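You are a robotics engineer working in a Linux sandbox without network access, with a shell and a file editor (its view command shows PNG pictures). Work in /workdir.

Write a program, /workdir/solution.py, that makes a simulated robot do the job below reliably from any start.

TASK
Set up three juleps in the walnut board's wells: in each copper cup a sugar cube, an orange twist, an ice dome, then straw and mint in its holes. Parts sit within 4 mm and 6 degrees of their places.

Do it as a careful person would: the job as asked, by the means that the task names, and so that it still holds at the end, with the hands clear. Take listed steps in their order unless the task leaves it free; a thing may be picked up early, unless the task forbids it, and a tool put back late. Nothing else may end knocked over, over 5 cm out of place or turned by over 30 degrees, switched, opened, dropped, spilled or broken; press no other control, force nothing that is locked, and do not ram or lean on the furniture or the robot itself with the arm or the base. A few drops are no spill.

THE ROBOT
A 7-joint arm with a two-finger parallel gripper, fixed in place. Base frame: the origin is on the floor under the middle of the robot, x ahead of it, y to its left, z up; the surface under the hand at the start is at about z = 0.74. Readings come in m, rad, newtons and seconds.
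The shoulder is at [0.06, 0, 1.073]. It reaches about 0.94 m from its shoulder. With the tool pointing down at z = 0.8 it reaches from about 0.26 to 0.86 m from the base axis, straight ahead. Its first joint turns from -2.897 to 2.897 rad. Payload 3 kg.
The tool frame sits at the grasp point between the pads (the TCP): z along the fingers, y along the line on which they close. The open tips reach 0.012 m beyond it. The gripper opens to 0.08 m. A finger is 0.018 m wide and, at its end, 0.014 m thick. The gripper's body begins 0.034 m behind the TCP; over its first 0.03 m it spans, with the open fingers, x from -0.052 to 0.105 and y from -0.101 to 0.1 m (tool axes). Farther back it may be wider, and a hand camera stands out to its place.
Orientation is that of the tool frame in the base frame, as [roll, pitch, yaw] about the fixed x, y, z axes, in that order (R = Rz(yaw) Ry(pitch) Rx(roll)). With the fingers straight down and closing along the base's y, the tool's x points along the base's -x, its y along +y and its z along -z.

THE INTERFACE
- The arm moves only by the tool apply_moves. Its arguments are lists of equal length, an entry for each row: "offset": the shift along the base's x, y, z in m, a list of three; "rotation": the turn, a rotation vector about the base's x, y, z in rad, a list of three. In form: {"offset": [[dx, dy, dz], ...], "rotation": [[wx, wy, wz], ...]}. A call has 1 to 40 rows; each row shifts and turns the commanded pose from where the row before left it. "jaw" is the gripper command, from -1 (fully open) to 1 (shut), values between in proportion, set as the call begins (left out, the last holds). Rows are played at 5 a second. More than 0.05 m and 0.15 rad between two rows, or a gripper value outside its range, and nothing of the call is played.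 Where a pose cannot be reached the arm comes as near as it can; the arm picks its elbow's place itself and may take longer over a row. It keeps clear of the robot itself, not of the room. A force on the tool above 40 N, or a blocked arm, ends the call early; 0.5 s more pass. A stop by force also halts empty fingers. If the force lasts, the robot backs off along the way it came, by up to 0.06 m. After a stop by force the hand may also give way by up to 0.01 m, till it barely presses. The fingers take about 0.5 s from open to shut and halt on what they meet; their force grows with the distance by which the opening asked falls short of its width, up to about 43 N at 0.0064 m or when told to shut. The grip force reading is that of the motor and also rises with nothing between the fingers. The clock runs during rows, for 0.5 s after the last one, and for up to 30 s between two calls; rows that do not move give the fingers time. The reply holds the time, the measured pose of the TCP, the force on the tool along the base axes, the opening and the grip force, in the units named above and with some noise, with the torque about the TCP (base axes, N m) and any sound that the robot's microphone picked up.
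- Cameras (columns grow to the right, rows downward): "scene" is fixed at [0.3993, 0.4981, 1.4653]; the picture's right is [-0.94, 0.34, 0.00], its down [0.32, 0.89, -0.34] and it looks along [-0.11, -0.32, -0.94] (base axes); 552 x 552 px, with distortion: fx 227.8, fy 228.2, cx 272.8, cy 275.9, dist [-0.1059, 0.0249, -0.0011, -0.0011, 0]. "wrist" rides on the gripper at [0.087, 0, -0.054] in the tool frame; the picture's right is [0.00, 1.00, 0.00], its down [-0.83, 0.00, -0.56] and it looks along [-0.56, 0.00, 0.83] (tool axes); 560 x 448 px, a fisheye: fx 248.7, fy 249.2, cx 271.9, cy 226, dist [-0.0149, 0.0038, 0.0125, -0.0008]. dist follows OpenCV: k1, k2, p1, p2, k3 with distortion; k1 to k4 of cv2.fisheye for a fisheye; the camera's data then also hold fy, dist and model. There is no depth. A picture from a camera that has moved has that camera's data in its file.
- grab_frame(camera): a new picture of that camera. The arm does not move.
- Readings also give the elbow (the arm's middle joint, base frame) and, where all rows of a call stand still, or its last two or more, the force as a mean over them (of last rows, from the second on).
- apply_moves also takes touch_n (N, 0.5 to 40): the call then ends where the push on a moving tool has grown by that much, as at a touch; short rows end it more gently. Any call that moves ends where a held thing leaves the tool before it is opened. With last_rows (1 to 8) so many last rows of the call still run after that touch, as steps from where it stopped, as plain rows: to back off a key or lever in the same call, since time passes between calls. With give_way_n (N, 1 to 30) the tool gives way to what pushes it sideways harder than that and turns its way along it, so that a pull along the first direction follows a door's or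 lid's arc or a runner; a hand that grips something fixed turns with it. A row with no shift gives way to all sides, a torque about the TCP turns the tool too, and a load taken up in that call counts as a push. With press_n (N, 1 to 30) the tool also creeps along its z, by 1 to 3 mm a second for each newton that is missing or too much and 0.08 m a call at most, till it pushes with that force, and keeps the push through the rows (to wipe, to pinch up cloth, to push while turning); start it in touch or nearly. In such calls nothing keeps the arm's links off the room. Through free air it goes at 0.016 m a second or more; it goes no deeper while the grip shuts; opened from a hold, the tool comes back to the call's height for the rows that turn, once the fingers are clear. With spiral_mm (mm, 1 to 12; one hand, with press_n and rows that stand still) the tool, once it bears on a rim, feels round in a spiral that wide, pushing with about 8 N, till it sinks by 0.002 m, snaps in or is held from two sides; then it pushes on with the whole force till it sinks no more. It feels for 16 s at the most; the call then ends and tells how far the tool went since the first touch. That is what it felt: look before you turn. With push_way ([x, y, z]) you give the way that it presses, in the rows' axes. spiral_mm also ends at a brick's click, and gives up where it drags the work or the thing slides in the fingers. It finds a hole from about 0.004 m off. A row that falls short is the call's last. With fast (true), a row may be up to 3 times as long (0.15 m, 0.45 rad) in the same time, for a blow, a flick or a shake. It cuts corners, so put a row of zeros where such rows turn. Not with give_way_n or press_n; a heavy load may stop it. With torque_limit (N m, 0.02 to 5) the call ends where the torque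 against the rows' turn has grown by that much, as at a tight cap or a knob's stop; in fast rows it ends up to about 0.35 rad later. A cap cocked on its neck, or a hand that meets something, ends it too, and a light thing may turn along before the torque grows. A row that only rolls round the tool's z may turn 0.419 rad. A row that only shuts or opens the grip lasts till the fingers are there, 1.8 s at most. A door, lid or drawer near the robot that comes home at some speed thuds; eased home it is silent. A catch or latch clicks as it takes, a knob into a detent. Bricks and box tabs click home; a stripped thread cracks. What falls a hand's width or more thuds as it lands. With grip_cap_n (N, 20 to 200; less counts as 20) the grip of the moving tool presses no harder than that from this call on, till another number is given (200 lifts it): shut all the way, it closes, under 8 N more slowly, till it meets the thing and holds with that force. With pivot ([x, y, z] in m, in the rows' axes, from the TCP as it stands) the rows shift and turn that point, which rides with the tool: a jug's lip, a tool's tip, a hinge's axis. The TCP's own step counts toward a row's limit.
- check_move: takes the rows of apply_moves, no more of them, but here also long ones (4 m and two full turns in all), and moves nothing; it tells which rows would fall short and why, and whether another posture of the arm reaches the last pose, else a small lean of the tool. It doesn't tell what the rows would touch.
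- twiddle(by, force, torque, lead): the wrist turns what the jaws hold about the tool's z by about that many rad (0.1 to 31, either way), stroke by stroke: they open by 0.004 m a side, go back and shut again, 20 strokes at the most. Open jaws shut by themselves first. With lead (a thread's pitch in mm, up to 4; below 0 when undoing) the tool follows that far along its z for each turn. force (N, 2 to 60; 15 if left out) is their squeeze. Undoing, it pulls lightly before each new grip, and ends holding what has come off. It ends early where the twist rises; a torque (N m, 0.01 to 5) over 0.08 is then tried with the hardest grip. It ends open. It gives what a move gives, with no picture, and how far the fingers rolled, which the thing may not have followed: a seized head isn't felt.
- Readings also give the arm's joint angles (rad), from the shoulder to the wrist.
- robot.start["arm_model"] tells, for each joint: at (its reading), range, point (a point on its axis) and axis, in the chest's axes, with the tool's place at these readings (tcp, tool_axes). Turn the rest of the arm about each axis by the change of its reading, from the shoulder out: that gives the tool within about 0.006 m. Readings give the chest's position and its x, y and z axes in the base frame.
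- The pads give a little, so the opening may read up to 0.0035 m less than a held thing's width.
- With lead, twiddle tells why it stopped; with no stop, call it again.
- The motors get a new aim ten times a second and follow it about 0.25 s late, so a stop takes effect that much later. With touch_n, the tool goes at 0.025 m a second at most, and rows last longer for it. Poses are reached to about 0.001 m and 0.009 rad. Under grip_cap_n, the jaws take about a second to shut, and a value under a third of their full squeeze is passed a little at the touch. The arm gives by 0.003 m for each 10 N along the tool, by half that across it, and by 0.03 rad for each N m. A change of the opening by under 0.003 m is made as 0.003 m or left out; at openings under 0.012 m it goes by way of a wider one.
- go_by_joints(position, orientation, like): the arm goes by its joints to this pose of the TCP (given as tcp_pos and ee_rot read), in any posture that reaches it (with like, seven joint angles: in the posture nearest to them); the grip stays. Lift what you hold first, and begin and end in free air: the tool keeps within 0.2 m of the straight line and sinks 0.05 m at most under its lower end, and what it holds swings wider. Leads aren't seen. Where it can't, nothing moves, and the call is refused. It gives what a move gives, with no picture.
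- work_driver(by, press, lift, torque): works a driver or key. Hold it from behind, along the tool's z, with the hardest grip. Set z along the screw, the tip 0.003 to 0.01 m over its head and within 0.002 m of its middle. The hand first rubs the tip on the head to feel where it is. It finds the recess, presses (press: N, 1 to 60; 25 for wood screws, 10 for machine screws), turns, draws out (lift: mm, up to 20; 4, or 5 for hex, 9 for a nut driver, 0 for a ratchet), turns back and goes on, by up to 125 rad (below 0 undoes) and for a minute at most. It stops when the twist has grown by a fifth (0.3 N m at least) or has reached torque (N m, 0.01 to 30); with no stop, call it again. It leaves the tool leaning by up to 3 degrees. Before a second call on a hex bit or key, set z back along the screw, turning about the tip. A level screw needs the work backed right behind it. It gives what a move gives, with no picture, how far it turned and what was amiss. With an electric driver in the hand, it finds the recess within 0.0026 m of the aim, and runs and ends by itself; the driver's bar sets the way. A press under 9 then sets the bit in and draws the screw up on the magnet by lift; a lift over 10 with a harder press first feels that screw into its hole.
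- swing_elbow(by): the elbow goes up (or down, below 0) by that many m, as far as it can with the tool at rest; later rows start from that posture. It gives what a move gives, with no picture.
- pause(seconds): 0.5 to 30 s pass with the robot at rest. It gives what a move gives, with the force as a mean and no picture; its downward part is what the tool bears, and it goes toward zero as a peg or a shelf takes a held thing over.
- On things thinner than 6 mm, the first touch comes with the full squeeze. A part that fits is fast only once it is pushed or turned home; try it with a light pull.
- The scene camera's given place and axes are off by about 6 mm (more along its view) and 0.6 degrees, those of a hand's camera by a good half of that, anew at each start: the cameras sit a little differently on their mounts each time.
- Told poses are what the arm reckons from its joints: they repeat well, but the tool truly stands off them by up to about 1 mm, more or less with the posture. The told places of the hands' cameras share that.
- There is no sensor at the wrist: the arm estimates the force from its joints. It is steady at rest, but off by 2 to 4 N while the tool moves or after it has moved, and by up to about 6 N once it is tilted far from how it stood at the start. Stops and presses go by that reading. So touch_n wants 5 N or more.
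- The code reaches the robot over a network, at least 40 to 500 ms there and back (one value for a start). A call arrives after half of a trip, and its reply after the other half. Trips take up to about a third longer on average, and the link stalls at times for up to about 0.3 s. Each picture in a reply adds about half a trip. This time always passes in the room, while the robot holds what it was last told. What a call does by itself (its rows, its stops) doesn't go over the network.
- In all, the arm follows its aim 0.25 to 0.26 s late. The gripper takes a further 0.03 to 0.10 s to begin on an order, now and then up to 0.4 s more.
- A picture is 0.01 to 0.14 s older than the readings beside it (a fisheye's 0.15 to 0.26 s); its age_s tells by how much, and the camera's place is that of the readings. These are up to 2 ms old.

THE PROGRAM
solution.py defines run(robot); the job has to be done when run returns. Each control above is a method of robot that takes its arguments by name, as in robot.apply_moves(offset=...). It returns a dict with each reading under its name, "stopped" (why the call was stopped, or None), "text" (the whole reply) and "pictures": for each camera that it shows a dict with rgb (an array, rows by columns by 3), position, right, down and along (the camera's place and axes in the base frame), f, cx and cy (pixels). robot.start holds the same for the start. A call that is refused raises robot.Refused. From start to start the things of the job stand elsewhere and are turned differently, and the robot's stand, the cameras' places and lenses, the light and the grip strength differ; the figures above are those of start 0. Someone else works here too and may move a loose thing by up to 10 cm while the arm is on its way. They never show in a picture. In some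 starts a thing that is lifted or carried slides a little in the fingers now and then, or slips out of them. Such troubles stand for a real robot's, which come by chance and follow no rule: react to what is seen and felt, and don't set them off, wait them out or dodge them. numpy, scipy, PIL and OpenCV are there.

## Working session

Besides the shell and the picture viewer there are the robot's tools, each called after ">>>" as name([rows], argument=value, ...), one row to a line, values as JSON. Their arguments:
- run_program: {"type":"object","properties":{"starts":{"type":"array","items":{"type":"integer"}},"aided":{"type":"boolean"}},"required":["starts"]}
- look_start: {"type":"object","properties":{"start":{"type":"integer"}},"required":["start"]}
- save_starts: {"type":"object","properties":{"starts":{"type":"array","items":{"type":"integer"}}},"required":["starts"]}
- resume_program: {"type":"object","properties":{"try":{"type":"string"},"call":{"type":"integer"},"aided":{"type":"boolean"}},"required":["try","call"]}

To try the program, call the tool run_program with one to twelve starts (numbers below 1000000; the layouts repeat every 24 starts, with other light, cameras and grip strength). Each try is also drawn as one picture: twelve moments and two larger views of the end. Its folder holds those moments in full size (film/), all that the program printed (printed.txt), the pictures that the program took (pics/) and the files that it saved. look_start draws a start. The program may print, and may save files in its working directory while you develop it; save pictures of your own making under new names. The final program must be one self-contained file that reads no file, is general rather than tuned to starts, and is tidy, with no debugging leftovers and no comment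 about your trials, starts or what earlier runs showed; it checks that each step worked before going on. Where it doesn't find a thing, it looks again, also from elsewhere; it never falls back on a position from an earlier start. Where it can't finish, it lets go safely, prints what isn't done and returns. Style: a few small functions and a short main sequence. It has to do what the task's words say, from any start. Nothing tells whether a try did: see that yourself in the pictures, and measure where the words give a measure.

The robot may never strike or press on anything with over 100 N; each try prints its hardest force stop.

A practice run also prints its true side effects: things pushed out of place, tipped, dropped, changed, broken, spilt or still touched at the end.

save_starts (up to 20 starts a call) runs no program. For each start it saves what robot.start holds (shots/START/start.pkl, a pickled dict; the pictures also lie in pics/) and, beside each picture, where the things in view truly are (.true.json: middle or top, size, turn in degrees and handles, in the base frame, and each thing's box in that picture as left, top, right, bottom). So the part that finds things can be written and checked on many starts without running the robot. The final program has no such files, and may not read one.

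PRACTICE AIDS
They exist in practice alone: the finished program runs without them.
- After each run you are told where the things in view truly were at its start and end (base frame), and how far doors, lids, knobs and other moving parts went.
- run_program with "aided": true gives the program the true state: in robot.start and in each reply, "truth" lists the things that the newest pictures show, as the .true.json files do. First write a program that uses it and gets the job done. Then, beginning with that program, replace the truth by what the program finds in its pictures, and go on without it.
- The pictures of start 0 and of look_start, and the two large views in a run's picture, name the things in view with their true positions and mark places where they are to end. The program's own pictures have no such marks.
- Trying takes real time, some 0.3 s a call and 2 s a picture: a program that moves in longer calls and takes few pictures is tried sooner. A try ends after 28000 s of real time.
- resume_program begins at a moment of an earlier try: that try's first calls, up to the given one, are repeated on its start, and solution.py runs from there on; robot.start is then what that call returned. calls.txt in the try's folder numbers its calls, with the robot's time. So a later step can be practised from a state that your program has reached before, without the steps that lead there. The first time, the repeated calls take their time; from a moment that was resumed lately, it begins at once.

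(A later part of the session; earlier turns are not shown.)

```bash
cd /workdir && cat src/i_hand.py src/j_count.py
```

```text
# ------------------------------------------------------------------ moving, looking and gripping

class Trouble(Exception):
    """Something that keeps a step from going as planned."""


class Missing(Trouble):
    """A trouble that another go at the step wouldn't mend."""


class Hand(Arm):
    """The arm with its camera and its load. It keeps clear of what its relief holds."""

    def __init__(self, robot):
        super().__init__(robot)
        self.mount, self.white, self.relief = np.zeros(6), None, None
        self.load = self.held = self.span = None
        self.sights, self.dice = [], np.random.default_rng(0)

    def shape(self):
        """Points on the hand and its load, in the tool frame."""
        load = [self.held(skin(self.load.kind, 0.004))] if self.load else []
        return np.vstack([hand_skin(self.width)] + load)

    def headroom(self, pose, shape):
        return self.relief.headroom(pose(shape)) if self.relief else 0.0

    def holds(self, kind):
        """A straw is held too lightly for the grip force to tell; the camera checks on that."""
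        return abs(self.width - self.span) < 0.004 and (self.squeeze > 3 or kind is STRAW)

    def check_load(self):
        if self.load and not self.holds(self.load.kind):
            raise Trouble(f"the {self.load.kind.name} slipped from the fingers")

    def go(self, *poses, **options):
        arrived = self.move(*poses, **options)
        self.check_load()
        if not arrived:
            raise Trouble("the arm was stopped on its way")

    def within_reach(self, pose):
        """The pose, drawn towards the middle of the arm's range as far as it has to be."""
        way = heading(self.joints.azimuth(pose.p)) * np.sign(0.55 - apart(pose.p, self.joints.shoulder))
        nearer = (pose.shifted(pull * way) for pull in np.arange(0, 0.3, 0.015))
        return next((near for near in nearer if self.joints.solve(near) is not None), pose)

    def clearance(self, shape, *poses):
        """The level at which the tool passes over everything from pose to pose, and how far that lifts it at most."""
        path = [poses[0]] + [step for start, end in zip(poses, poses[1:]) for step in self.steps(start, end, 0.015)]
        rises = np.maximum([self.headroom(pose, shape) for pose in path], 0.0)
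        return max(rises + [pose.p[2] for pose in path]), rises.max()

    def go_round(self, goal):
        """Goes half the way to a pose, so that the load passes beside tall things rather than over them."""
        shape, way = thinned(self.shape(), 0.012), self.steps(self.aim, goal, 0.015)
        half = way[len(way) // 2]
        direct = self.clearance(shape, self.aim, goal)[0]
        if direct > max(self.aim.p[2], goal.p[2]) + 0.015:
            vias = [half.shifted(far * aside) for far in (0.07, 0.14, 0.21) for aside in circle(8)]
            options = [(self.clearance(shape, self.aim, via, goal)[0] + 0.1 * apart(via.p, half.p), via) for via in vias]
            for cost, via in sorted(options, key=lambda option: option[0]):
                if cost < direct and self.joints.solve(via) is not None:
                    return self.pass_over(via.shifted(UP * max(self.headroom(via, self.shape()), 0.0)))

    def pass_over(self, goal):
        """Goes to a pose, over whatever stands in the way; tells whether the joints could follow."""
        (level, rise), way = self.clearance(self.shape(), self.aim, goal), []
        if rise > 0.001:
            way = [self.within_reach(Pose(at_height(end.p, level), end.R)) for end in (self.aim, self.aim, goal, goal)]
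        arrived = self.move(*way, goal, goal, goal, goal)
        self.check_load()
        if self.stopped:
            raise Trouble("the arm met something on its way")
        return arrived

    def aloft(self, pose):
        """A pose like this one, high over the counter and at an easy reach."""
        return self.within_reach(Pose(at_height(self.joints.shoulder, 1.09) + 0.47 * heading(self.joints.azimuth(pose.p)),
                                      pose.R))

    def unwind(self, goal):
        """Rises, straightening a wrist that has flipped over, and takes a fresh posture high over the goal."""
        self.pass_over(self.aloft(self.aim))
        for _ in range(8):
            if self.pose.p[2] > 0.99:
                return self.by_joints(self.aloft(goal))
            self.move(Pose(self.pose.p + 0.05 * UP, self.joints.forward(np.r_[self.q[:5], max(self.q[5], -0.2), self.q[6]])[1]))

    def travel(self, goal):
        """Goes to a pose, and unwinds the arm where it has wound itself up on the way."""
        if self.load and self.load.kind is CUP:
            self.go_round(goal)
        if not self.pass_over(goal) or self.joints.wound_up(self.q):
            self.unwind(goal)
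            if not self.pass_over(goal):
                raise Trouble("the arm couldn't get to a place")

    def frame(self):
        self.rest()
        self.check_load()
        data = self.robot.grab_frame(camera="wrist")["pictures"]["wrist"]
        self.sights.append((self.pose.R, told_axes(data)))
        return data, self.pose, self.width

    def snap(self):
        """A picture, with the tool's pose as the camera's data tell it, which is finer than the arm's reading."""
        data, pose, width = self.frame()
        tool = Pose(pose.p, told_axes(data).T @ tool_from_camera(self.sights)[0])
        return Picture(data, tool, width, self.mount, self.white)

    def level(self, axes):
        """Rocks the wrist until it comes to rest along these axes, more exactly than it can be told to."""
        goal = Pose(self.aim.p, tool_from_camera(self.sights)[1] @ axes)
        for slack in np.linspace(0.0008, 0.002, 50):
            if (np.linalg.norm(self.pose.R[:, 2] - goal.R[:, 2]) < slack + 0.0004
                    and np.linalg.norm(self.snap().tool.R[:, 2] - axes[:, 2]) < slack):
                return
            self.go(Pose(goal.p, turn(self.dice.uniform(-0.04, 0.04, 3)) @ goal.R), goal)

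    def settle(self, goal, slack=0.0004):
        """Nudges the load until its foot stands over the goal's, making up for the play in the joints."""
        for allowed in np.linspace(slack, 2 * slack, 16):
            miss = goal.p - (self.pose @ self.held).p
            if np.hypot(*miss[:2]) < allowed:
                return
            self.go(self.aim.shifted(np.clip(0.8 * miss, -0.002, 0.002) * [1, 1, 0]))

    def viewpoint(self, lens, yaw, tilt):
        """The pose that takes the camera to a place, or as near as the arm and the things on the counter let it."""
        azimuth, shape = self.joints.azimuth(lens), self.shape()
        yaw = azimuth + np.clip(0.8 + wrap(yaw - azimuth - 0.8), -1.85, 3.45)
        way = heading(azimuth) * np.sign(0.55 - apart(lens, self.joints.shoulder))
        for pull, lean in product(np.arange(0, 0.3, 0.02), (0.0, 0.15, 0.3)):
            R = turn(lean * np.cross(UP, way)) @ facing(yaw, tilt)
            pose = Pose(lens + pull * way - R @ LENS, R)
            pose = pose.shifted(UP * max(self.headroom(pose, shape), 0.0))
            if self.joints.solve(pose) is not None:
                return pose
        return self.aim

    def look(self, lens, yaw, tilt=0.0):
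        self.travel(self.viewpoint(lens, yaw, tilt))
        return self.snap()

    def look_round(self, spot, yaw, height=0.16, spread=0.3):
        """Three pictures of a spot from above, facing along yaw unless another way gets nearer."""
        best = (np.inf, [])
        for aside in (0.0, 0.5 * np.pi, -0.5 * np.pi, np.pi):
            lenses = spot + height * (UP + spread * np.array([[-1.1, 1, 0], [-1.1, -1, 0], [0.4, 0, 0]])
                                      @ turn((yaw + aside) * UP).T)
            poses = [self.viewpoint(lens, yaw + aside, -0.15) for lens in lenses]
            miss = sum(2 * apart(pose(LENS), lens) + 0.5 * (pose(LENS) - lens)[2] for pose, lens in zip(poses, lenses))
            best = min(best, (miss + 0.01 * abs(aside), poses), key=lambda option: option[0])
            if best[0] < 0.03:
                break
        pictures = []
        for pose in best[1]:
            self.travel(pose)
            pictures.append(self.snap())
        return pictures

    def firmness(self):
        """The grip force, as the mean of a few readings."""
        readings = []
        for _ in range(4):
            self.play(self.aim)
            readings.append(self.squeeze)
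        return np.mean(readings)

    def pinch_lightly(self, kind):
        """The jaws stop only roughly where asked, and would crush a straw if asked for less than its width.
        So they close to about that width until they happen to bite, and the bite lasts through a small lift."""
        here = self.aim
        for spare in np.r_[np.linspace(0.0004, 0.0001, 30), np.linspace(0.0001, 0.0, 15)]:
            self.open(kind.pinch + spare, rows=5)
            if self.squeeze > 0.9 and self.firmness() > 1.3:
                self.go(here.shifted(0.004 * UP))
                if self.firmness() > 1.1:
                    self.go(here)
                    return True
                self.go(here)
            elif self.width < kind.width - 0.0008:
                return False
            self.open(self.dice.uniform(0.013, kind.opening))
        return False

    def grip(self, part, grasp):
        """Closes on a part and works out how it sits between the pads."""
        self.span = girth(part, self.pose)
        if part.kind is STRAW:
            caught = self.pinch_lightly(STRAW)
        else:
            self.open(part.kind.pinch + self.span - part.kind.width)
            self.play(self.aim)
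            caught = self.holds(part.kind)
        if not caught:
            raise Trouble(f"the fingers missed the {part.kind.name}")
        off = self.snap().tool.inverse() @ part.pose @ grasp
        self.load, self.span = part, self.width
        self.held = Pose(off.p * [1, 0, 1], turn(turn_vector(off.R) * [0, 1, 0])) @ grasp.inverse()

    def release(self):
        """Lets go, and draws the fingers back. A stalk is first loosened, so that it can't fall sideways."""
        part, self.load = self.load, None
        part.pose = self.pose @ self.held
        if part.kind is MINT:
            self.open(self.width + 0.003, rows=4)
        self.open(parting(part.kind))
        self.go(self.aim, self.aim.backed(0.04), stride=0.015)


# ------------------------------------------------------------------ knowing the counter

class Counter:
    """The board, the parts that lie loose, and those that have been put in their places."""

    def __init__(self, hand, middle, far):
        self.hand, self.middle, self.far = hand, middle, far
        self.board, self.loose, self.placed = None, [], [{}, {}, {}]
        self.planner = None

    def things(self, *but):
        placed = [part for well in self.placed for part in well.values()]
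        return [part for part in [self.board, *self.loose, *placed] if part not in but]

    def lying_stalks(self):
        return [part for part in self.loose if part.kind is MINT and part.way[2] < 0.9]

    def refresh(self):
        self.hand.relief.stand(self.things(self.hand.load))

    def host(self, kind, well):
        """What carries a part of this kind, or None while that is missing."""
        return self.board if kind is CUP else self.placed[well].get(DOME if kind in (STRAW, MINT) else CUP)

    def place(self, kind, well):
        """Where a part belongs on the board."""
        stack = {CUP, kind, DOME} if kind in (STRAW, MINT) else {CUP, kind}
        return self.board.pose @ Pose(np.sum([part.seat for part in stack], 0) + [(well - 1) * WELL_PITCH, 0, 0], np.eye(3))

    def seat(self, kind, well):
        """Where a part has to go, the way that what carries it has come to stand."""
        host, place = self.host(kind, well), self.place(kind, well)
        if host.kind is DOME:
            return Pose(host.pose(kind.seat), turn(host.yaw * UP))
        if kind is TWIST:  # its tail puts its middle to the right of its coil's
            place = place.shifted(place.R @ [-0.0012, -0.0005, 0.0])
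        return place if kind is CUP else place.shifted(0.6 * at_height(host.foot - self.place(CUP, well).p, 0.0))

    def floor(self, well):
        """The middle of a cup's floor, with the board's axes."""
        return Pose(at_height(self.placed[well][CUP].foot, self.place(CUBE, well).p[2]), self.board.pose.R)

    def contents(self, well, pictures):
        """The cube and twist that have been put into a cup, as far as the pictures show them there."""
        parts = [fit_in_cup(kind, pictures, self.floor(well)) for kind in (CUBE, TWIST) if kind in self.placed[well]]
        return [part for part in parts if part.quality > 0.5]

    def plan(self, part, seat, host=None, *gone):
        """The cost of taking a part to a seat, the grasp, and the turn of the seat that goes with it."""
        open_host = host if part.kind in (CUBE, TWIST, DOME) else None
        return self.planner.grasp(part, seat, self.things(part, *gone), self.things(part, open_host, *gone))

    def choose(self, options, part):
        """The cost of the best of the tool's poses at a part, and the grasp that it makes."""
        cost, pose = self.planner.among(self.things(part)).best(options, part.kind.opening)
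        return cost, pose and part.pose.inverse() @ pose

    def note(self, kind, pictures, middle, reach):
        """Replaces what was known of a kind's loose parts round a place by what the pictures show."""
        placed = [well[kind] for well in self.placed if kind in well]
        kept = [part for part in self.loose if part.kind is kind and apart(part.middle, middle) >= reach]
        seen = [part.face(self.far - np.pi / 2) if kind in (CUBE, TWIST, DOME) else part
                for part in find(kind, pictures, middle, reach)
                if all(np.linalg.norm(part.middle - other.middle) > 0.015 for other in placed + kept)]
        self.loose = [part for part in self.loose if part.kind is not kind] + (kept + seen)[:3 - len(placed)]

    def look_about(self, kinds, spot):
        """Looks for the loose parts of these kinds round a place."""
        self.hand.open(0.06)
        pictures = self.hand.look_round(at_height(spot, COUNTER), self.hand.joints.split(self.hand.aim)[1], 0.28)
        for kind in kinds:
            self.note(kind, pictures, spot, 0.17)
        self.refresh()

    def follow_board(self):
        """Measures the board anew. If it has been shifted, so has all that stands on it."""
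        self.hand.open(0.06)
        pictures = [picture for side in (-1, 1) for picture in
                    self.hand.look_round(self.board.pose([0.05 * side, 0, 0]), self.far + 0.7 * side, 0.26)]
        for board in find(BOARD, pictures, self.board.foot, 0.12):
            shift = board.face(self.board.yaw).pose @ self.board.pose.inverse()
            if max(apart(shift(end), end) for end in self.board.pose(np.outer([-1, 1], [WELL_PITCH, 0, 0]))) > 0.001:
                for part in self.things(*self.loose):
                    part.pose = shift @ part.pose
        self.refresh()

    def sweep(self, shift=0.0):
        """Pictures of the whole working area, taken in rows."""
        far, left = heading(self.far), heading(self.far + np.pi / 2)
        rows = ((-0.21, np.linspace(0.32, -0.38, 11), 0.0), (-0.03, np.linspace(-0.38, 0.32, 11), 0.0),
                (0.1, np.linspace(0.26, -0.3, 9), np.pi))
        return [self.hand.look(self.middle + (depth + shift + 0.02 * (-1) ** k) * far + side * left + 1.07 * UP,
                               self.far + yaw, -0.25)
                for depth, sides, yaw in rows for k, side in enumerate(sides)]

    def search(self, kinds, pictures):
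        for kind in kinds:
            self.note(kind, pictures, self.middle - 0.1 * heading(self.far) - 0.03 * heading(self.far + np.pi / 2), 0.45)


def overview(hand, shift):
    """Frames from high over the counter, all round the front of the robot."""
    frames = []
    for azimuth, radius, yaw in ((-0.1, 0.42, 0), (0.15, 0.55, 0.7), (0.4, 0.45, 0), (0.6, 0.58, -0.7),
                                 (0.85, 0.45, 0), (1.05, 0.58, 0.7), (1.35, 0.45, 0)):
        lens = at_height(hand.joints.shoulder, 1.14) + (radius + shift) * heading(azimuth)
        hand.travel(hand.viewpoint(lens, azimuth + yaw, -0.15))
        frames.append(hand.frame())
    return frames


def survey(hand):
    """Measures the camera's mount, then finds the parts and all that stands round them."""
    for shift in (0.0, 0.06, -0.05):
        frames = overview(hand, shift)
        hand.white = white_of([frame[0] for frame in frames])
        pictures = [Picture(*frame, hand.mount, hand.white) for frame in frames]
        hand.mount = calibrate(pictures)
        domes = np.array([dome.foot for dome in find(DOME, pictures, np.array([0.45, 0.3, 0.0]), 0.55)[:3]])
        if len(domes) >= 2:
            break
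    else:
        raise Trouble("the ice domes are nowhere to be seen")
    middle = at_height(domes.mean(0), 0.0)
    row = np.linalg.svd((domes - domes.mean(0))[:, :2])[2][0]
    counter = Counter(hand, middle, bearing(middle) + wrap(bearing(row) + np.pi / 2 - bearing(middle), np.pi))
    for shift in (0.0, -0.05):
        pictures = counter.sweep(shift)
        boards = find(BOARD, pictures, middle - 0.12 * heading(counter.far), 0.4)
        if boards:
            break
    else:
        raise Trouble("the board is nowhere to be seen")
    counter.board = boards[0].face(counter.far - np.pi / 2)
    counter.search(KINDS[1:], pictures)
    hand.relief = Relief(surfaces(pictures), plain_marble(pictures, middle), counter.things(), middle,
                         heading(counter.far))
    counter.planner = Planner(hand.joints, hand.relief)
    return counter
```

```bash
cd /workdir && cat src/h_plan.py src/g_room.py
```

```text
# ------------------------------------------------------------------ choosing a grip

def tips(pose):
    """The corners of the fingertips, seen along the line on which they close."""
    return pose([[-PAD[0], 0, FINGERTIP], [PAD[0], 0, FINGERTIP]])


def grasp_on(kind, tilt, yaw):
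    """The tool's pose in a part's frame. Leaves, and things taken aslant, are held nearer to the fingertips."""
    if kind in (CUBE, TWIST):
        return Pose((kind.grip - PAD[2] + (0.004 if kind is CUBE else 0.008) * abs(tilt)) * UP, facing(yaw, tilt)).backed(PAD[2])
    return Pose(kind.grip * UP, facing(yaw, tilt)).backed(0.004 * (kind is MINT or abs(tilt) > 0.5))


def girth(part, tool):
    """How wide a part is between the pads of a tool at this pose. A stalk's crown is a little flattened."""
    return part.kind.width * (1 - 0.2 * (part.kind is MINT) * (part.way @ tool.R[:, 1]) ** 2)


def crown_grasps(stalk):
    """Tool poses that take a lying stalk by its leaves from any side, with the fingers beside its stem,
    each with a cost for how near to the pads' edges it holds them."""
    crown, options = stalk.pose(CROWN * UP), []
    for yaw, tilt, roll in product(ALL_ROUND, np.outer([1, -1], [0.04, 0.12, 0.2, 0.32, 0.5, 0.75]).flat, (0.0, 0.2, -0.2)):
        R = facing(yaw, tilt) @ turn([roll, 0.0, 0.0])
        if stalk.way @ R[:, 2] < -0.8:
            continue
        stem = np.outer(np.linspace(-0.06, -0.01, 26), stalk.way @ R)
        stem = stem[np.abs(stem[:, 1]) > 0.012]
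        for aside, depth in product((0.0, 0.005, -0.005, 0.0085, -0.0085), (0.001, 0.0065, 0.01, 0.014)):
            pose = Pose(crown - R @ [aside, 0.0, depth], R)
            beside = np.maximum(np.abs(stem[:, 0] + aside) - PAD[0], stem[:, 2] + depth - FINGERTIP)
            if (beside[np.abs(stem[:, 1]) < 0.036] > STEM_RADIUS + 0.0007).all():
                options.append((pose, 0.5 * abs(roll) + 80 * abs(aside) + 100 * depth + 3 * (abs(aside) + depth > 0.0135)))
    return options


def parting(kind):
    """The opening that lets go of a part."""
    return kind.opening if kind in (CUP, DOME, MINT) else kind.width + 0.005


def release_pose(kind, seat, grasp):
    """The tool's pose for letting go of a part over its seat, the fingertips just clear of the cup or the straw."""
    pose = seat @ grasp
    if kind in (CUP, STRAW) or (kind is MINT and abs(pose.R[:, 0] @ seat.R[:, 0]) > 0.99):
        return pose
    top = seat.p[2] + (STICK + 0.003 if kind is MINT else CUP_HEIGHT - kind.seat[2] + 0.0015)
    return pose.shifted(UP * (top - tips(pose)[:, 2].min()))


def clear_of_counter(pose, opening):
    """The tool's pose, raised if the hand would touch the counter at this opening."""
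    return pose.shifted(UP * max(COUNTER + 0.002 - pose(hand_skin(opening))[:, 2].min(), 0.0))


def sight_line(grasp):
    """Points between the camera and the foot of a held stick, in the tool frame."""
    return np.linspace(LENS, grasp.inverse()(0.03 * UP), 40)[:-4]


class Planner:
    """Weighs tool poses by the room round the hand and by the arm's reach."""
    LIMIT = 11.0

    def __init__(self, joints, relief):
        self.joints, self.relief, self.shunned = joints, relief, []

    def cost(self, pose, hand):
        lean = np.arccos(np.clip(-pose.R[2, 2], -1, 1))
        if lean > 1.55:
            return np.inf
        failed = sum(np.linalg.norm(pose.p - other.p) < 0.012 and np.abs(pose.R - other.R).max() < 0.4
                     for other in self.shunned)
        return max(self.relief.fine(pose(hand)), self.relief.fine(pose.backed(0.04)(hand))) + 0.3 * lean ** 2 + 3 * failed

    def strain(self, pose, rise):
        """The cost of reaching a pose, and the same pose this much higher, with the arm."""
        postures = []
        for near in (pose, pose.backed(0.03), pose.shifted(rise * UP)):
            postures.append(self.joints.solve(near))
            if postures[-1] is None:
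                return np.inf
        forearm = self.joints.forearm(postures[0])
        return self.relief.fine(forearm) + 0.3 * self.relief.fine(forearm - 0.03 * UP) + self.joints.unease(postures[0])

    def costs(self, poses, hand, rise=0.025):
        """The cost of each pose; those out of reach, and those much worse than the best, count as impossible."""
        costs, best = np.array([self.cost(pose, hand) for pose in poses]), np.inf
        for k in np.argsort(costs):
            costs[k] += self.strain(poses[k], rise) if costs[k] < min(self.LIMIT, best + 4) else np.inf
            best = min(best, costs[k])
        return np.where(costs < self.LIMIT, costs, np.inf)

    def best(self, options, opening):
        """The least cost among poses that each bring a cost of their own, and the pose that has it."""
        hand, best = hand_skin(opening), (np.inf, None)
        for pose, cost in sorted(options, key=lambda option: option[1]):
            for weigh in (lambda: self.cost(pose, hand), lambda: self.strain(pose, 0.02)):
                cost += weigh() if cost < min(best[0], self.LIMIT) else np.inf
            if cost < min(best[0], self.LIMIT):
                best = (cost, pose)
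        return best

    def grasp(self, part, seat, at_pick, at_seat):
        """The cost of the best way to take a part to its seat, the grasp, and the seat's turn that goes with it,
        given what else stands about at either end."""
        kind, best = part.kind, (np.inf, None, 0.0)
        yaws, rise = np.array(kind.sides), 0.07 if kind in (DOME, STRAW, MINT) else 0.025
        spin = np.abs(wrap(yaws[:, None] - yaws))
        alike = np.abs(wrap(spin, 2 * np.pi / kind.turns)) < 1e-6
        turning = np.where(alike, 0.0 if kind.turns == ROUND else 0.3 * (spin > 0.1), np.inf)
        picking, seating = self.among(at_pick), self.among(at_seat)
        for rank, tilt in enumerate(kind.tilts):
            grasps = [grasp_on(kind, tilt, yaw) for yaw in yaws]
            slant = 0.15 * rank + 1.5 * (kind in (CUBE, TWIST) and rank > 0)
            if slant < best[0]:
                pick = picking.costs([part.pose @ grasp for grasp in grasps], hand_skin(kind.opening)) + slant
                if pick.min() < best[0]:
                    hand = np.vstack([hand_skin(parting(kind))] + [sight_line(grasps[0])] * (kind is MINT))
                    total = pick[:, None] + turning + seating.costs([release_pose(kind, seat, g) for g in grasps], hand, rise)
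                    i, j = np.unravel_index(total.argmin(), total.shape)
                    best = min(best, (total[i, j], grasps[i], yaws[j] - yaws[i]), key=lambda option: option[0])
        return best

    def stirring(self, seat, tilt):
        """The least cost of stirring round a seat with a stalk that is held at this tilt, and the tool's axes for it."""
        grasps = [grasp_on(MINT, tilt, yaw) for yaw in ALL_ROUND]
        roaming = np.vstack([hand_skin(MINT.width) + way @ grasps[0].R for way in 0.016 * circle(4)])
        costs = self.costs([seat @ grasp for grasp in grasps], roaming, 0.11)
        return costs.min(), seat.R @ grasps[costs.argmin()].R

    def poker(self, stalk, seat):
        """The cost of the best way to take a stalk and stir round a seat with it, the grasp, and the tool's axes there."""
        best = (np.inf, None, None)
        for tilt in (0.75, 0.62, 0.9, 1.1):
            grasps = [grasp_on(MINT, tilt, yaw) for yaw in ALL_ROUND]
            pick = self.costs([stalk.pose @ grasp for grasp in grasps], hand_skin(MINT.opening)) + tilt
            if pick.min() < best[0]:
                work, axes = self.stirring(seat, tilt)
                best = min(best, (pick.min() + work, grasps[pick.argmin()], axes), key=lambda option: option[0])
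        return best

    def raking(self, stalk):
        """The cost and the way of a thin tip that takes a lying stalk to where its leaves are easy to grip.
        The tip pushes it backward by its head, or rolls it round its foot by its neck."""
        start = Pose(at_height(stalk.foot, 0.0), turn(bearing(stalk.way) * UP))
        lying, bends = start.inverse() @ stalk.pose, np.array([0.35, 0.7, 1.1])
        body, head, neck = lying(skin(MINT, 0.003)), lying(STICK * UP) - 0.01 * UP, lying(0.085 * UP) - 0.006 * UP
        grips = [(start.inverse() @ pose, cost) for pose, cost in crown_grasps(stalk) if cost < 0.8][::7]
        fouled, best = self.relief.fouls(start(body)), (np.inf, [])
        for touch, gap, moves in ((head, [0.0045, 0, 0], product((0.04, 0.08), (0, *bends[:2], *-bends[:2]))),
                                  (neck, [0, -0.008, 0], product([0], bends)), (neck, [0, 0.008, 0], product([0], -bends))):
            work = self.stirring(Pose(start(touch + gap), np.eye(3)), 0.75)[0]
            for back, angle in moves:
                frames = [start @ Pose(-share * back * heading(share * angle / 2), turn(share * angle * UP))
                          for share in np.linspace(0, 1, 7)]
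                way = [start(touch + gap)] + [frame(touch) for frame in frames]
                cost = (0.5 * (work + self.relief.fine(np.array(way))) + 10 * back * abs(angle)
                        + 10 * (max(self.relief.fouls(frame(body)) for frame in frames) - fouled)
                        + 5 * np.mean(~self.relief.counter[self.relief.cells(frames[-1](body))]))
                if cost < best[0]:
                    grip = self.best([(frames[-1] @ pose, own) for pose, own in grips], MINT.opening)[0]
                    best = min(best, (cost + min(grip, self.LIMIT), way), key=lambda option: option[0])
        return best

    def among(self, parts):
        """A planner for which these parts stand about."""
        planner = copy(self)
        planner.relief = copy(self.relief).stand(parts)
        return planner


# ------------------------------------------------------------------ what stands on the counter

class Pair:
    """The heights that two pictures, taken side by side from one level, show by stereo."""
    CELL, LEVEL, RANGE = 0.0013, COUNTER - 0.012, 128

    def __init__(self, a, b):
        self.lens, base = a.place, apart(a.place, b.place)
        along = heading(bearing(b.place - a.place))
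        self.axes = self.CELL * np.array([np.cross(UP, along), along])
        self.corner = at_height(a.place, self.LEVEL) - np.array([277, 231 + self.RANGE]) @ self.axes
        rows, columns = np.indices((554, 540 + self.RANGE), np.int16)
        plane = np.dstack([rows, columns]) @ np.float32(self.axes) + np.float32(self.corner)
        spots = [picture.pixels(plane) for picture in (a, b)]
        lift = np.uint8(np.clip(110 * np.sqrt(np.arange(256) / 50), 0, 255))
        left, right = (lift[picture.at(picture.rgb, at)] for picture, at in zip((a, b), spots))
        matcher = cv2.StereoSGBM_create(0, self.RANGE, 5, P1=300, P2=2400, disp12MaxDiff=1, uniquenessRatio=10,
                                        speckleWindowSize=60, speckleRange=2, mode=cv2.STEREO_SGBM_MODE_SGBM_3WAY)
        shift = np.float32(matcher.compute(left, right)) / 16
        free = [cv2.erode(p.at(p.free, at), np.ones((7, 7))) > 0 for p, at in zip((a, b), spots)]
        known = (shift > 0) & free[0] & free[1][rows, np.clip(columns - np.int16(shift), 0, columns)]
        points = plane + (np.float32(self.lens) - plane) * (shift / (float(base / self.CELL) + shift))[..., None]
        self.rise = np.float16(np.where(known, points[..., 2] - COUNTER, np.nan))
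        raised = points[..., 2] > COUNTER + 0.012
        self.points = thinned(np.vstack([points[::2, ::2][(known & raised)[::2, ::2]],
                                         points[::12, ::12][(known & ~raised)[::12, ::12]]]), 0.003)

    def gap(self, points):
        """How far below the points the surface is seen, along the lines of sight; nan where unknown."""
        spot = self.lens + (points - self.lens) * ((self.LEVEL - self.lens[2]) / (points[:, 2:] - self.lens[2]))
        cells = np.round(self.axes @ (spot - self.corner).T / self.CELL ** 2)
        return points[:, 2] - COUNTER - ndimage.map_coordinates(np.float32(self.rise), cells, order=0, cval=np.nan)


def surfaces(pictures):
    """Points on the counter and on what stands there, where the stereo pairs of a row of pictures agree."""
    pairs = [Pair(a, b) for a, b in zip(pictures, pictures[1:])
             if 0.03 < apart(a.place, b.place) < 0.12 and abs(a.place[2] - b.place[2]) < 0.004]
    kept = []
    for points in np.array_split(thinned(np.vstack([pair.points for pair in pairs]), 0.003), 8):
        gaps = np.array([pair.gap(points) for pair in pairs])
        agree, through = (np.abs(gaps) < 0.005).sum(0), (gaps > 0.012).sum(0)
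        kept.append(points[(agree >= 3) & (agree > 0.8 * through)])
    return np.vstack(kept)


def plain_marble(pictures, middle):
    """A map of where the counter shows bright and without colour."""
    return blend(pictures, (ramp(p.light, -0.75, -0.45) * ramp(np.hypot(p.red, p.blue), 0.2, 0.12) for p in pictures),
                 Grid(middle, Relief.REACH, 0.004).points(COUNTER))


def hand_skin(width):
    """Points on the fingers, the gripper's body, the camera and the wrist, in the tool frame."""
    boxes = [([-0.021, -0.102, -0.044], [0.021, 0.102, -0.034], 0.005),
             ([-0.032, -0.104, -0.1], [0.032, 0.104, -0.042], 0.006),
             ([-0.052, -0.021, -0.085], [0.11, 0.021, -0.041], 0.006)]
    for side in (-1, 1):
        for back, front, thick in ((0.002, FINGERTIP, 0.015), (-0.01, 0.002, 0.02), (-0.034, -0.01, 0.026)):
            boxes.append(([-PAD[0], side * width / 2, back], [PAD[0], side * (width / 2 + thick), front], 0.004))
    wrist = [radius * circle(40) - back * UP for back, radius in zip(np.arange(0.1, 0.3, 0.01), [0.047] * 5 + [0.062] * 15)]
    return np.vstack([box_skin(*box) for box in boxes] + wrist)


def tray_rim(parts, margin, height):
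    """Points on the rim of the low tray in which these parts lie."""
    if len(parts) < 2:
        return np.zeros((0, 3))
    middle, size, angle = cv2.minAreaRect(np.float32([part.foot[:2] for part in parts]))
    half = np.r_[np.divide(size, 2) + margin, 0.0]
    points = box_skin(-half, half, 0.0015)
    points = points[(np.abs(points) > half - 0.005)[:, :2].any(1)]
    return Pose(at_height(middle, COUNTER + height), turn(np.radians(angle) * UP))(points)


class Relief:
    """The height of everything on the counter, to keep the hand and its load clear of it."""
    REACH = 0.8
    MARGINS = (0.0, 0.003, 0.006, 0.010, 0.016)
    FINES = (12.0, 3.0, 1.2, 0.5, 0.2)

    def __init__(self, points, plain, parts, middle, far):
        self.grid = Grid(middle, self.REACH, 0.002)
        self.counter = cv2.morphologyEx(self.drawn(points), cv2.MORPH_CLOSE, self.disc(0.02)) > 0
        self.counter &= cv2.resize(plain, self.counter.shape) > 0.5
        own = cv2.dilate(self.drawn(np.vstack([part.pose(skin(part.kind)) for part in parts])), self.disc(0.011))
        small, domes = ([part for part in parts if part.kind in kinds] for kinds in ((CUBE, TWIST), (DOME,)))
        self.dish_rim = self.drawn(tray_rim(small, 0.028, 0.009))
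        self.rims = np.maximum(self.dish_rim, self.drawn(tray_rim(domes, 0.039, 0.012)))
        dish = cv2.dilate(self.drawn(np.reshape([part.pose(0.025 * UP) for part in small], (-1, 3))), self.disc(0.05))
        self.taken = (dish > 0) | (own > COUNTER + 0.06)
        points = points[points[:, 2] > np.maximum(np.maximum(own + 0.015, dish), COUNTER + 0.018)[self.cells(points)]]
        area = self.patch_area(points)
        cards = points[((points - middle) @ far > 0.15) & (points[:, 2] > COUNTER + 0.045) & (area > 0.002)][::3]
        self.fixed = cv2.dilate(self.drawn(points[area > 0.00012]), np.ones((2, 2)))
        self.fixed = np.clip(cv2.medianBlur(self.fixed, 5), self.fixed - 0.005, self.fixed)
        for rise in np.arange(0, 0.22, 0.005):  # the tops of the leaning cards lie too near the camera for stereo
            higher = cards + rise * (UP + np.tan(np.radians(30)) * far)
            self.fixed = np.maximum(self.fixed, cv2.dilate(self.drawn(higher[higher[:, 2] < 1.01]), np.ones((2, 2))))
        block = [part.pose(0.036 * UP) for part in parts if part.kind in (STRAW, MINT) and part.way[2] > 0.99]
        self.fixed = np.maximum(self.fixed, cv2.dilate(self.drawn(np.reshape(block, (-1, 3))), self.disc(0.012)))
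        self.stand(parts)

    def patch_area(self, points):
        """The area of the connected patch that each point belongs to. Tiny patches are noise."""
        patches = cv2.morphologyEx(np.uint8(self.drawn(points) > 0), cv2.MORPH_CLOSE, np.ones((3, 3)))
        labels = cv2.connectedComponents(patches)[1]
        return np.bincount(labels.ravel())[labels[self.cells(points)]] * self.grid.cell ** 2

    def disc(self, radius):
        size = 2 * int(np.ceil(radius / self.grid.cell)) + 1
        return cv2.getStructuringElement(cv2.MORPH_ELLIPSE, (size, size))

    def cells(self, points):
        cells = np.clip(np.round(self.grid.cells(points)).astype(int), 0, self.grid.size - 1)
        return cells[..., 1], cells[..., 0]

    def drawn(self, points):
        image = np.zeros((self.grid.size, self.grid.size), np.float32)
        np.maximum.at(image, self.cells(points), points[:, 2].astype(np.float32))
        return image

    def stand(self, parts):
        """Takes these parts as standing among the fixed things."""
        heights = np.maximum(self.fixed, self.drawn(np.vstack([part.pose(skin(part.kind)) for part in parts])))
        self.ceilings = [cv2.dilate(heights, self.disc(margin)) + margin for margin in self.MARGINS]
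        return self

    def fine(self, points):
        """A cost that grows as the points come near to anything, or to what stands above them."""
        if points[:, 2].min() < COUNTER + 0.001:
            return np.inf
        cells = self.cells(points)
        depths = [(ceiling[cells] - points[:, 2]).max() for ceiling in self.ceilings]
        return (sum(fine * (0.3 + 0.7 * ramp(depth, 0, 0.015)) for fine, depth in zip(self.FINES, depths) if depth > 0)
                + 2 * ramp((self.rims[cells] - points[:, 2]).max(), 0.002, 0.006))

    def fouls(self, points):
        """The share of the points that lie inside something."""
        return np.mean(np.maximum(self.ceilings[0], self.rims)[self.cells(points)] > points[:, 2])

    def open_spots(self):
        """Places on the bare counter, those with the most room round them first."""
        def room(blocked):
            return cv2.distanceTransform(np.uint8(~blocked), cv2.DIST_L2, 5) * self.grid.cell

        level = np.minimum(room(~self.counter), room(self.taken | (self.ceilings[0] > 0)))
        return self.grid.peaks(np.minimum(level, 0.09) + 0.2 * np.minimum(room(self.ceilings[0] > COUNTER + 0.04), 0.2)
                               + 0.01 * level, 0.06, 0.02, COUNTER, most=60)

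    def headroom(self, points):
        """How far the points have to be raised to pass over everything."""
        return (np.maximum(self.ceilings[-1][self.cells(points)], COUNTER + 0.03) - points[:, 2]).max()
```

```bash
cd /workdir && cat src/c_pic.py src/e_find.py
```

```text
# ------------------------------------------------------------------ pictures

def told_axes(data):
    """A camera's right, down and along, as rows."""
    return Rotation.from_matrix([data["right"], data["down"], data["along"]]).as_matrix()


class Picture:
    """A picture of the hand camera, with the mapping between its pixels and the room."""

    def __init__(self, data, tool, width, mount, white):
        self.rgb, white = np.asarray(data["rgb"], np.uint8), np.float32(white)
        tones = np.log(cv2.GaussianBlur(np.float32(self.rgb), (0, 0), 0.6) / white + 0.04)
        self.layers = np.float16([(self.rgb / white).mean(2), tones.mean(2),
                                  tones[..., 0] - tones[..., 1], tones[..., 2] - tones[..., 1]])
        self.tool, self.width = tool, width
        self.told_place, self.told_axes = np.array(data["position"], float), told_axes(data)
        self.K = np.array([[data["f"], 0, data["cx"]], [0, data["fy"], data["cy"]], [0, 0, 1.0]])
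        self.dist = np.array(data["dist"], float)
        self.remount(mount)
        self.free = self.free_pixels()

    gray = property(lambda self: np.float32(self.layers[0]))
    light = property(lambda self: np.float32(self.layers[1]))
    red = property(lambda self: np.float32(self.layers[2]))
    blue = property(lambda self: np.float32(self.layers[3]))

    def remount(self, mount):
        """Applies the camera's measured offset from its told place: a turn and a shift in its own axes."""
        self.axes = turn(mount[:3]) @ self.told_axes
        self.place = self.told_place + mount[3:] @ self.told_axes

    def pixels(self, points):
        v = (np.asarray(points, np.float32) - np.float32(self.place)) @ np.float32(self.axes.T)
        r = np.hypot(v[..., 0], v[..., 1]) + 1e-9
        a = np.arctan2(r, v[..., 2])
        a2, k = a * a, np.float32(self.dist)
        scale = a * (1 + a2 * (k[0] + a2 * (k[1] + a2 * (k[2] + a2 * k[3])))) / r
        scale = np.where(a < 1.4, scale, 10 / r)
        return v[..., :2] * scale[..., None] * np.float32(self.K.diagonal()[:2]) + np.float32(self.K[:2, 2])

    def own_rays(self, pixels):
        flat = cv2.fisheye.undistortPoints(np.array(pixels, float).reshape(-1, 1, 2), self.K, self.dist)
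        return unit(np.c_[flat.reshape(-1, 2), np.ones(len(flat))]).reshape(np.shape(pixels)[:-1] + (3,))

    def rays(self, pixels):
        return self.own_rays(pixels) @ self.axes

    def on_level(self, pixels, z):
        rays = self.rays(pixels)
        return self.place + rays * (z - self.place[2]) / np.minimum(rays[..., 2:], -1e-3)

    def cover(self, mask, points):
        """Clears the pixels behind a convex body."""
        outline = cv2.convexHull(np.round(self.pixels(np.asarray(points))).astype(np.int32))
        cv2.fillConvexPoly(mask, outline, 0)

    def free_pixels(self):
        """The pixels that show the room: inside the lens circle and not hidden by the hand."""
        rows, columns = np.indices(self.rgb.shape[:2])
        radius = np.hypot(columns - self.K[0, 2], rows - self.K[1, 2])
        mask = (radius < 1.08 * self.K[0, 0]).astype(np.uint8)
        edge = self.pixels(self.tool([[0.021, y, -0.030] for y in np.linspace(-0.14, 0.14, 29)]))
        mask[rows > np.interp(columns, edge[:, 0], edge[:, 1])] = 0
        for side in (-1, 1):
            for part in ([(0.014, -0.002, 0.016), (-0.012, -0.002, 0.018)],
                         [(-0.004, -0.002, 0.016), (-0.024, 0.002, 0.028), (-0.036, 0.002, 0.028)]):
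                self.cover(mask, self.tool([[x, side * (self.width / 2 + y), z] for z, *ys in part
                                                 for y in ys for x in (-0.012, 0.012)]))
        mask[[0, -1]] = mask[:, [0, -1]] = 0
        return mask

    def view_of(self, points):
        """Where the points show, and how much this picture counts there."""
        pixels, offset = self.pixels(points), np.float32(self.place) - np.asarray(points, np.float32)
        square = (offset ** 2).sum(-1)
        return pixels, self.at(self.free, pixels) * np.maximum(offset[..., 2], 0.0) ** 2 / square ** 2

    @staticmethod
    def at(image, pixels):
        flat = pixels.reshape(-1, 2).astype(np.float32)
        padded = np.resize(flat, (-(-len(flat) // 256), 256, 2))
        values = cv2.remap(image, padded, None, cv2.INTER_LINEAR)
        return values.reshape((-1,) + image.shape[2:])[:len(flat)].reshape(pixels.shape[:-1] + image.shape[2:])


class Grid:
    """Square cells over a patch of the counter."""

    def __init__(self, middle, reach, cell):
        self.cell = cell
        self.size = 2 * int(round(reach / cell)) + 1
        self.corner = np.array(middle[:2]) - cell * (self.size // 2)

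    def points(self, z):
        rows, columns = np.indices((self.size, self.size))
        return np.float32(self.place(np.stack([columns, rows], -1), z))

    def place(self, cells, z):
        flat = self.corner + np.asarray(cells) * self.cell
        return np.concatenate([flat, np.broadcast_to(z, flat.shape[:-1])[..., None]], -1)

    def cells(self, points):
        return (np.asarray(points)[..., :2] - self.corner) / self.cell

    def round(self, middle, radius):
        """Tells which cells lie near a place."""
        return np.float32(np.linalg.norm(self.points(0.0)[..., :2] - middle[:2], axis=-1) < radius)

    def mean(self, image, inside, reach, yaw=0.0):
        """The mean of an image round each cell, over the offsets x, y (turned by yaw) where inside(x, y) holds."""
        count = int(reach / self.cell) + 1
        y, x = np.mgrid[-count:count + 1, -count:count + 1] * self.cell
        mask = inside(np.cos(yaw) * x + np.sin(yaw) * y, np.cos(yaw) * y - np.sin(yaw) * x).astype(np.float32)
        return cv2.filter2D(image, -1, mask / mask.sum())

    def ring(self, image, inner, outer):
        return self.mean(image, lambda x, y: (np.hypot(x, y) >= inner) & (np.hypot(x, y) <= outer), outer)

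    def box(self, image, yaw, length, width):
        return self.mean(image, lambda x, y: (abs(x) <= length) & (abs(y) <= width), np.hypot(length, width), yaw)

    def best(self, score, yaws, z):
        """The top value, place and yaw of a score that depends on a yaw."""
        (_, top, _, cell), yaw = max(((cv2.minMaxLoc(score(yaw)), yaw) for yaw in yaws), key=lambda found: found[0][1])
        return top, self.place(cell, z), yaw

    def peaks(self, score, least, spacing, z, most=12):
        """The places of a score's local maxima, the highest first."""
        top = ndimage.maximum_filter(score, int(2 * spacing / self.cell) + 1)
        cells = np.argwhere((score >= top) & (score > least))
        places = []
        for cell in cells[np.argsort(-score[tuple(cells.T)])][:20 * most]:
            if all(apart(self.place(cell[::-1], z), other) > spacing for other in places):
                places.append(self.place(cell[::-1], z))
        return places[:most]


def blend(pictures, layers, points):
    """The mean over the pictures of what their layers show at the points."""
    total = weights = 0.0
    for picture, layer in zip(pictures, layers):
        pixels, weight = picture.view_of(points)
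        weight = weight[..., None] if layer.ndim == 3 else weight
        total, weights = total + picture.at(layer, pixels) * weight, weights + weight
    return np.float32(total / (weights + 1e-3))


# ------------------------------------------------------------------ finding things by their edges

def steepest(profiles, span):
    """Where each profile rises most steeply, and by how much per metre."""
    slope = ndimage.gaussian_filter1d(profiles, 1.5, order=1, mode="nearest") / (span[1] - span[0])
    rows, best = np.arange(len(slope)), np.clip(slope.argmax(1), 1, len(span) - 2)
    before, top, after = slope[rows, best - 1], slope[rows, best], slope[rows, best + 1]
    shift = np.clip(0.5 * (before - after) / np.minimum(before - 2 * top + after, -1e-9), -1, 1)
    return span[best] + shift * (span[1] - span[0]), top


def fit_outline(pictures, outline, guess, slack, reaches=(0.005, 0.0025), shows=None, shade=lambda p: p.gray):
    """Fits an outline's figures to dark-to-bright edges; tells the share of the outline that was met.

    outline(figures) gives level edges as points, each with the direction to its brighter side.
    """
    figures = guess = np.array(guess, float)
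    slack = np.array(slack)
    for reach in reaches:
        points, normals = outline(figures)
        span, marks = np.linspace(-reach, reach, 21), []
        for picture in pictures:
            pixels, weight = picture.view_of(points[:, None] + span[:, None] * normals[:, None])
            offset, rise = steepest(picture.at(shade(picture), pixels), span)
            weight = weight.min(1) * (shows(picture, points, normals) if shows else 1.0)
            marks += [np.c_[np.arange(len(points)), np.tile(picture.place, (len(points), 1)),
                            points + offset[:, None] * normals, weight, rise][weight > 0]]
        marks = np.vstack(marks)
        if len(marks) < 12:
            return guess, 0.0
        index, lens, spot, clear = marks[:, 0].astype(int), marks[:, 1:4], marks[:, 4:7], ramp(marks[:, 8], 4, 20)
        weight = marks[:, 7] / marks[:, 7].max()

        def gaps(figures):
            points, normals = (part[index] for part in outline(figures))
            met = lens + (spot - lens) * ((points[:, 2] - lens[:, 2]) / (spot[:, 2] - lens[:, 2]))[:, None]
            return ((met - points) * normals).sum(1) / 0.0005

        def misfit(figures):
            gap = gaps(figures)
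            return np.r_[np.sqrt(weight * clear) * gap / (1 + gap ** 2) ** 0.35, (figures - guess) / slack]

        figures = least_squares(misfit, figures, x_scale=slack, max_nfev=30).x
    return figures, np.average(clear * (np.abs(gaps(figures)) < 2), weights=weight)


def rectangle(half_length, half_width, step):
    """Points round a rectangle, short of its corners, with their outward directions."""
    points, normals = [], []
    for side in (-1, 1):
        for t in np.linspace(-0.75, 0.75, max(int(1.5 * half_length / step), 5)):
            points.append([t * half_length, side * half_width, 0.0])
            normals.append([0.0, side, 0.0])
        for t in np.linspace(-0.75, 0.75, max(int(1.5 * half_width / step), 5)):
            points.append([side * half_length, t * half_width, 0.0])
            normals.append([side, 0.0, 0.0])
    return np.array(points), np.array(normals)


def far_side(picture, points, normals):
    """Tells which edges of a top face stand free against what lies behind them."""
    return ((points - picture.place) * normals).sum(1) > 0.0


def fit_board(pictures, middle, yaw):
    points, normals = rectangle(*BOARD_SIZE[:2], 0.004)
    sides, ways = len(points), circle(36)
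    points = np.vstack([points] + [ways * WELL_RADIUS + [k * WELL_PITCH, 0, 0] for k in (-1, 0, 1)])
    normals = np.vstack([normals, ways, ways, ways])
    well = np.arange(len(points)) >= sides

    def outline(f):
        grown = points + normals * np.where(well, f[4], f[3])[:, None]
        return grown @ turn(f[2] * UP).T + [f[0], f[1], COUNTER + BOARD_SIZE[2]], normals @ turn(f[2] * UP).T

    f, share = fit_outline(pictures, outline, [*middle[:2], yaw, 0, 0], [0.01, 0.01, 0.1, 1e-4, 1e-4],
                           (0.008, 0.004, 0.0025), lambda *edge: far_side(*edge) | well)
    return Part(BOARD, at_height(f, COUNTER), f[2], quality=share)


def find_boards(pictures, middle, reach):
    grid, (length, width, height) = Grid(middle, reach + BOARD_SIZE[0], 0.003), BOARD_SIZE
    walnut = blend(pictures, (ramp(p.red, 0.07, 0.15) * ramp(p.light, -0.15, -0.35) * ramp(p.blue, -0.42, -0.28)
                              for p in pictures), grid.points(COUNTER + height))
    score, middle, yaw = grid.best(
        lambda yaw: 3 * grid.box(walnut, yaw, length, width) - 2 * grid.box(walnut, yaw, length + 0.01, width + 0.01),
        np.radians(np.arange(0, 180, 2)), COUNTER)
    return sure([fit_board(pictures, middle, yaw)] if score > 0.6 else [], 0.35)


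def sure(parts, least):
    """The parts that were seen well enough, the best first, each once."""
    kept = []
    for part in sorted(parts, key=lambda part: -part.quality):
        if part.quality >= least and all(np.linalg.norm(part.middle - other.middle) > 0.008 for other in kept):
            kept.append(part)
    return kept


def fit_cup(pictures, rim):
    ways = circle(48)
    f, share = fit_outline(pictures, lambda f: (f[:3] + ways * f[3], ways), [*rim, CUP_MOUTH],
                           [0.01, 0.01, 0.002, 0.0003])
    foot = f[:3] - CUP_HEIGHT * UP
    return Part(CUP, at_height(foot, COUNTER) if foot[2] < COUNTER + 0.003 else foot, quality=share)


def find_cups(pictures, middle, reach, floor=COUNTER):
    grid = Grid(middle, reach + 0.035, 0.002)
    inside = blend(pictures, (ramp(p.light, -0.7, -1.4) * ramp(p.red - p.blue, 0.0, 0.2) for p in pictures),
                   grid.points(floor + CUP_HEIGHT))
    score = grid.ring(inside, 0.019, 0.026) - grid.ring(inside, 0.030, 0.035)
    return sure([fit_cup(pictures, rim) for rim in grid.peaks(score, 0.3, 0.03, floor + CUP_HEIGHT)], 0.5)


def fit_near_arc(picture, middle, radius, reach, shade):
    """The middle of a level circle whose side towards the camera shows, and the share of that side that was met."""
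    ways = circle(72)
    ways = ways[ways @ unit(at_height(picture.place - middle, 0.0)) > 0.35]
    f, share = fit_outline([picture], lambda f: (at_height(f, middle[2]) + ways * f[2], ways), [*middle[:2], radius],
                           [0.01, 0.01, 0.0001], (reach, 0.004, 0.0025), shade=shade)
    return at_height(f, middle[2]), share


def fit_held_cup(picture, pose):
    """The cup that hangs from the fingers about at this pose, measured by the edge of its foot against marble."""
    edge, share = fit_near_arc(picture, pose(0.0025 * UP), CUP_FOOT, 0.014, lambda p: 0.5 * ramp(p.red - p.blue, 0.45, 0.05))
    return hung(CUP, pose, edge - 0.0025 * pose.R[:, 2], pose(CUP.grip * UP), share)


def fit_well(picture, seat):
    """The seat in a well, measured by the edge of its mouth if that shows clearly."""
    mouth, share = fit_near_arc(picture, seat(WELL_DEPTH * UP), WELL_RADIUS, 0.005, lambda p: 0.5 * p.light)
    return Pose(mouth - WELL_DEPTH * UP, seat.R) if share > 0.6 else seat


def hung(kind, pose, foot, upper, quality=1.0):
    """A part turned from a pose, no more than it takes to have its axis run from foot through upper."""
    part = Part(kind, foot, quality=quality)
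    part.pose = Pose(foot, turn(swing(pose.R[:, 2], upper - foot)) @ pose.R)
    return part


def fit_dome(pictures, middle, yaw):
    ways, side = np.tile(circle(20), (2, 1)), np.repeat([-1.0, 1.0], 20)
    slope = np.outer(0.45 * side * ways[:, 0], UP)

    def outline(f):
        points = np.outer(side * HOLE_OFFSET, [1, 0, 0]) + (ways - slope) * f[4]
        return points @ turn(f[3] * UP).T + f[:3], ways @ turn(f[3] * UP).T

    f, share = fit_outline(pictures, outline, [*middle, yaw, HOLE_RADIUS], [0.005, 0.005, 0.002, 0.3, 0.0003],
                           (0.003, 0.002))
    return Part(DOME, f[:3] - HOLE_HEIGHT * UP, f[3], quality=share)


def find_domes(pictures, middle, reach, floor=COUNTER + FLOOR):
    grid, z = Grid(middle, reach + 0.022, 0.0012), floor + HOLE_HEIGHT
    gray, cool = cv2.split(blend(pictures, (np.dstack([p.gray, p.blue - p.red]) for p in pictures), grid.points(z)))
    around = grid.ring(gray, 0.006, 0.009)
    score = (1 - grid.ring(gray, 0.0, 0.0035) / (around + 0.05)) * ramp(around, 0.35, 0.6)
    holes = grid.peaks(score * ramp(grid.ring(cool, 0.006, 0.009), 0.02, 0.1), 0.15, 0.006, z)
    return sure([fit_dome(pictures, (a + b) / 2, bearing(b - a)) for i, a in enumerate(holes) for b in holes[:i]
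                 if abs(apart(a, b) - 2 * HOLE_OFFSET) < 0.004], 0.7)


def fit_cube(pictures, top):
    grid, half = Grid(top, 0.02, 0.0005), CUBE_SIDE / 2
    gray, near = blend(pictures, (p.gray for p in pictures), grid.points(top[2])), grid.round(top, 0.005)
    _, top, yaw = grid.best(lambda yaw: grid.box(gray, yaw, half, half) - grid.box(gray, yaw, 0.01, 0.01) + near,
                            np.radians(np.arange(0, 90, 5)), top[2])
    points, normals = rectangle(half, half, 0.001)

    def outline(f):
        return (points + normals * f[4]) @ turn(f[3] * UP).T + f[:3], -normals @ turn(f[3] * UP).T

    f, share = fit_outline(pictures, outline, [*top, yaw, 0.0], [0.003, 0.003, 0.0005, 0.2, 0.0003], (0.002, 0.0015),
                           lambda picture, points, normals: np.where(far_side(picture, points, -normals), 1.0, 0.3))
    return Part(CUBE, f[:3] - CUBE_SIDE * UP, f[3], quality=share)


def find_cubes(pictures, middle, reach, floor=COUNTER + FLOOR):
    grid = Grid(middle, reach + 0.017, 0.0012)
    white = blend(pictures, (np.minimum(p.gray, 1.1) * ramp(p.red - p.blue, 0.3, 0.15) for p in pictures),
                  grid.points(floor + CUBE_SIDE))
    score = grid.ring(white, 0.0, 0.006) - grid.ring(white, 0.012, 0.017)
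    return sure([fit_cube(pictures, top) for top in grid.peaks(score, 0.25, 0.008, floor + CUBE_SIDE)], 0.72)


def peel(picture):
    return ramp(picture.red, 0.15, 0.4) * ramp(picture.blue, -0.15, -0.5)


def fit_twist(pictures, top):
    """A twist by the two turns of its peel. They look the same from either end."""
    grid = Grid(top, 0.022, 0.0005)
    orange = blend(pictures, (peel(p) * np.minimum(p.gray / 0.5, 1.2) for p in pictures), grid.points(top[2]))
    near = grid.round(top, 0.006)

    def bands(x, y):
        return (abs(y) < 0.0075) & (abs(abs(x + 0.21 * y) - 0.005) < 0.0042)

    def beside(x, y):
        return (abs(y) < 0.011) & (abs(x + 0.21 * y) < 0.013) & ~bands(x, y)

    score, top, yaw = grid.best(
        lambda yaw: grid.mean(orange, bands, 0.015, yaw) - grid.mean(orange, beside, 0.019, yaw) + near,
        np.radians(np.arange(0, 180, 2)), top[2])
    return Part(TWIST, top - TWIST_TOP * UP, yaw, quality=score - 1)


def find_twists(pictures, middle, reach, floor=COUNTER + FLOOR):
    grid = Grid(middle, reach + 0.018, 0.0012)
    orange = blend(pictures, map(peel, pictures), grid.points(floor + TWIST_TOP))
    score = grid.ring(orange, 0.0, 0.007) - 1.5 * grid.ring(orange, 0.014, 0.018)
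    return sure([fit_twist(pictures, top) for top in grid.peaks(score, 0.5, 0.008, floor + TWIST_TOP)], 0.45)
```

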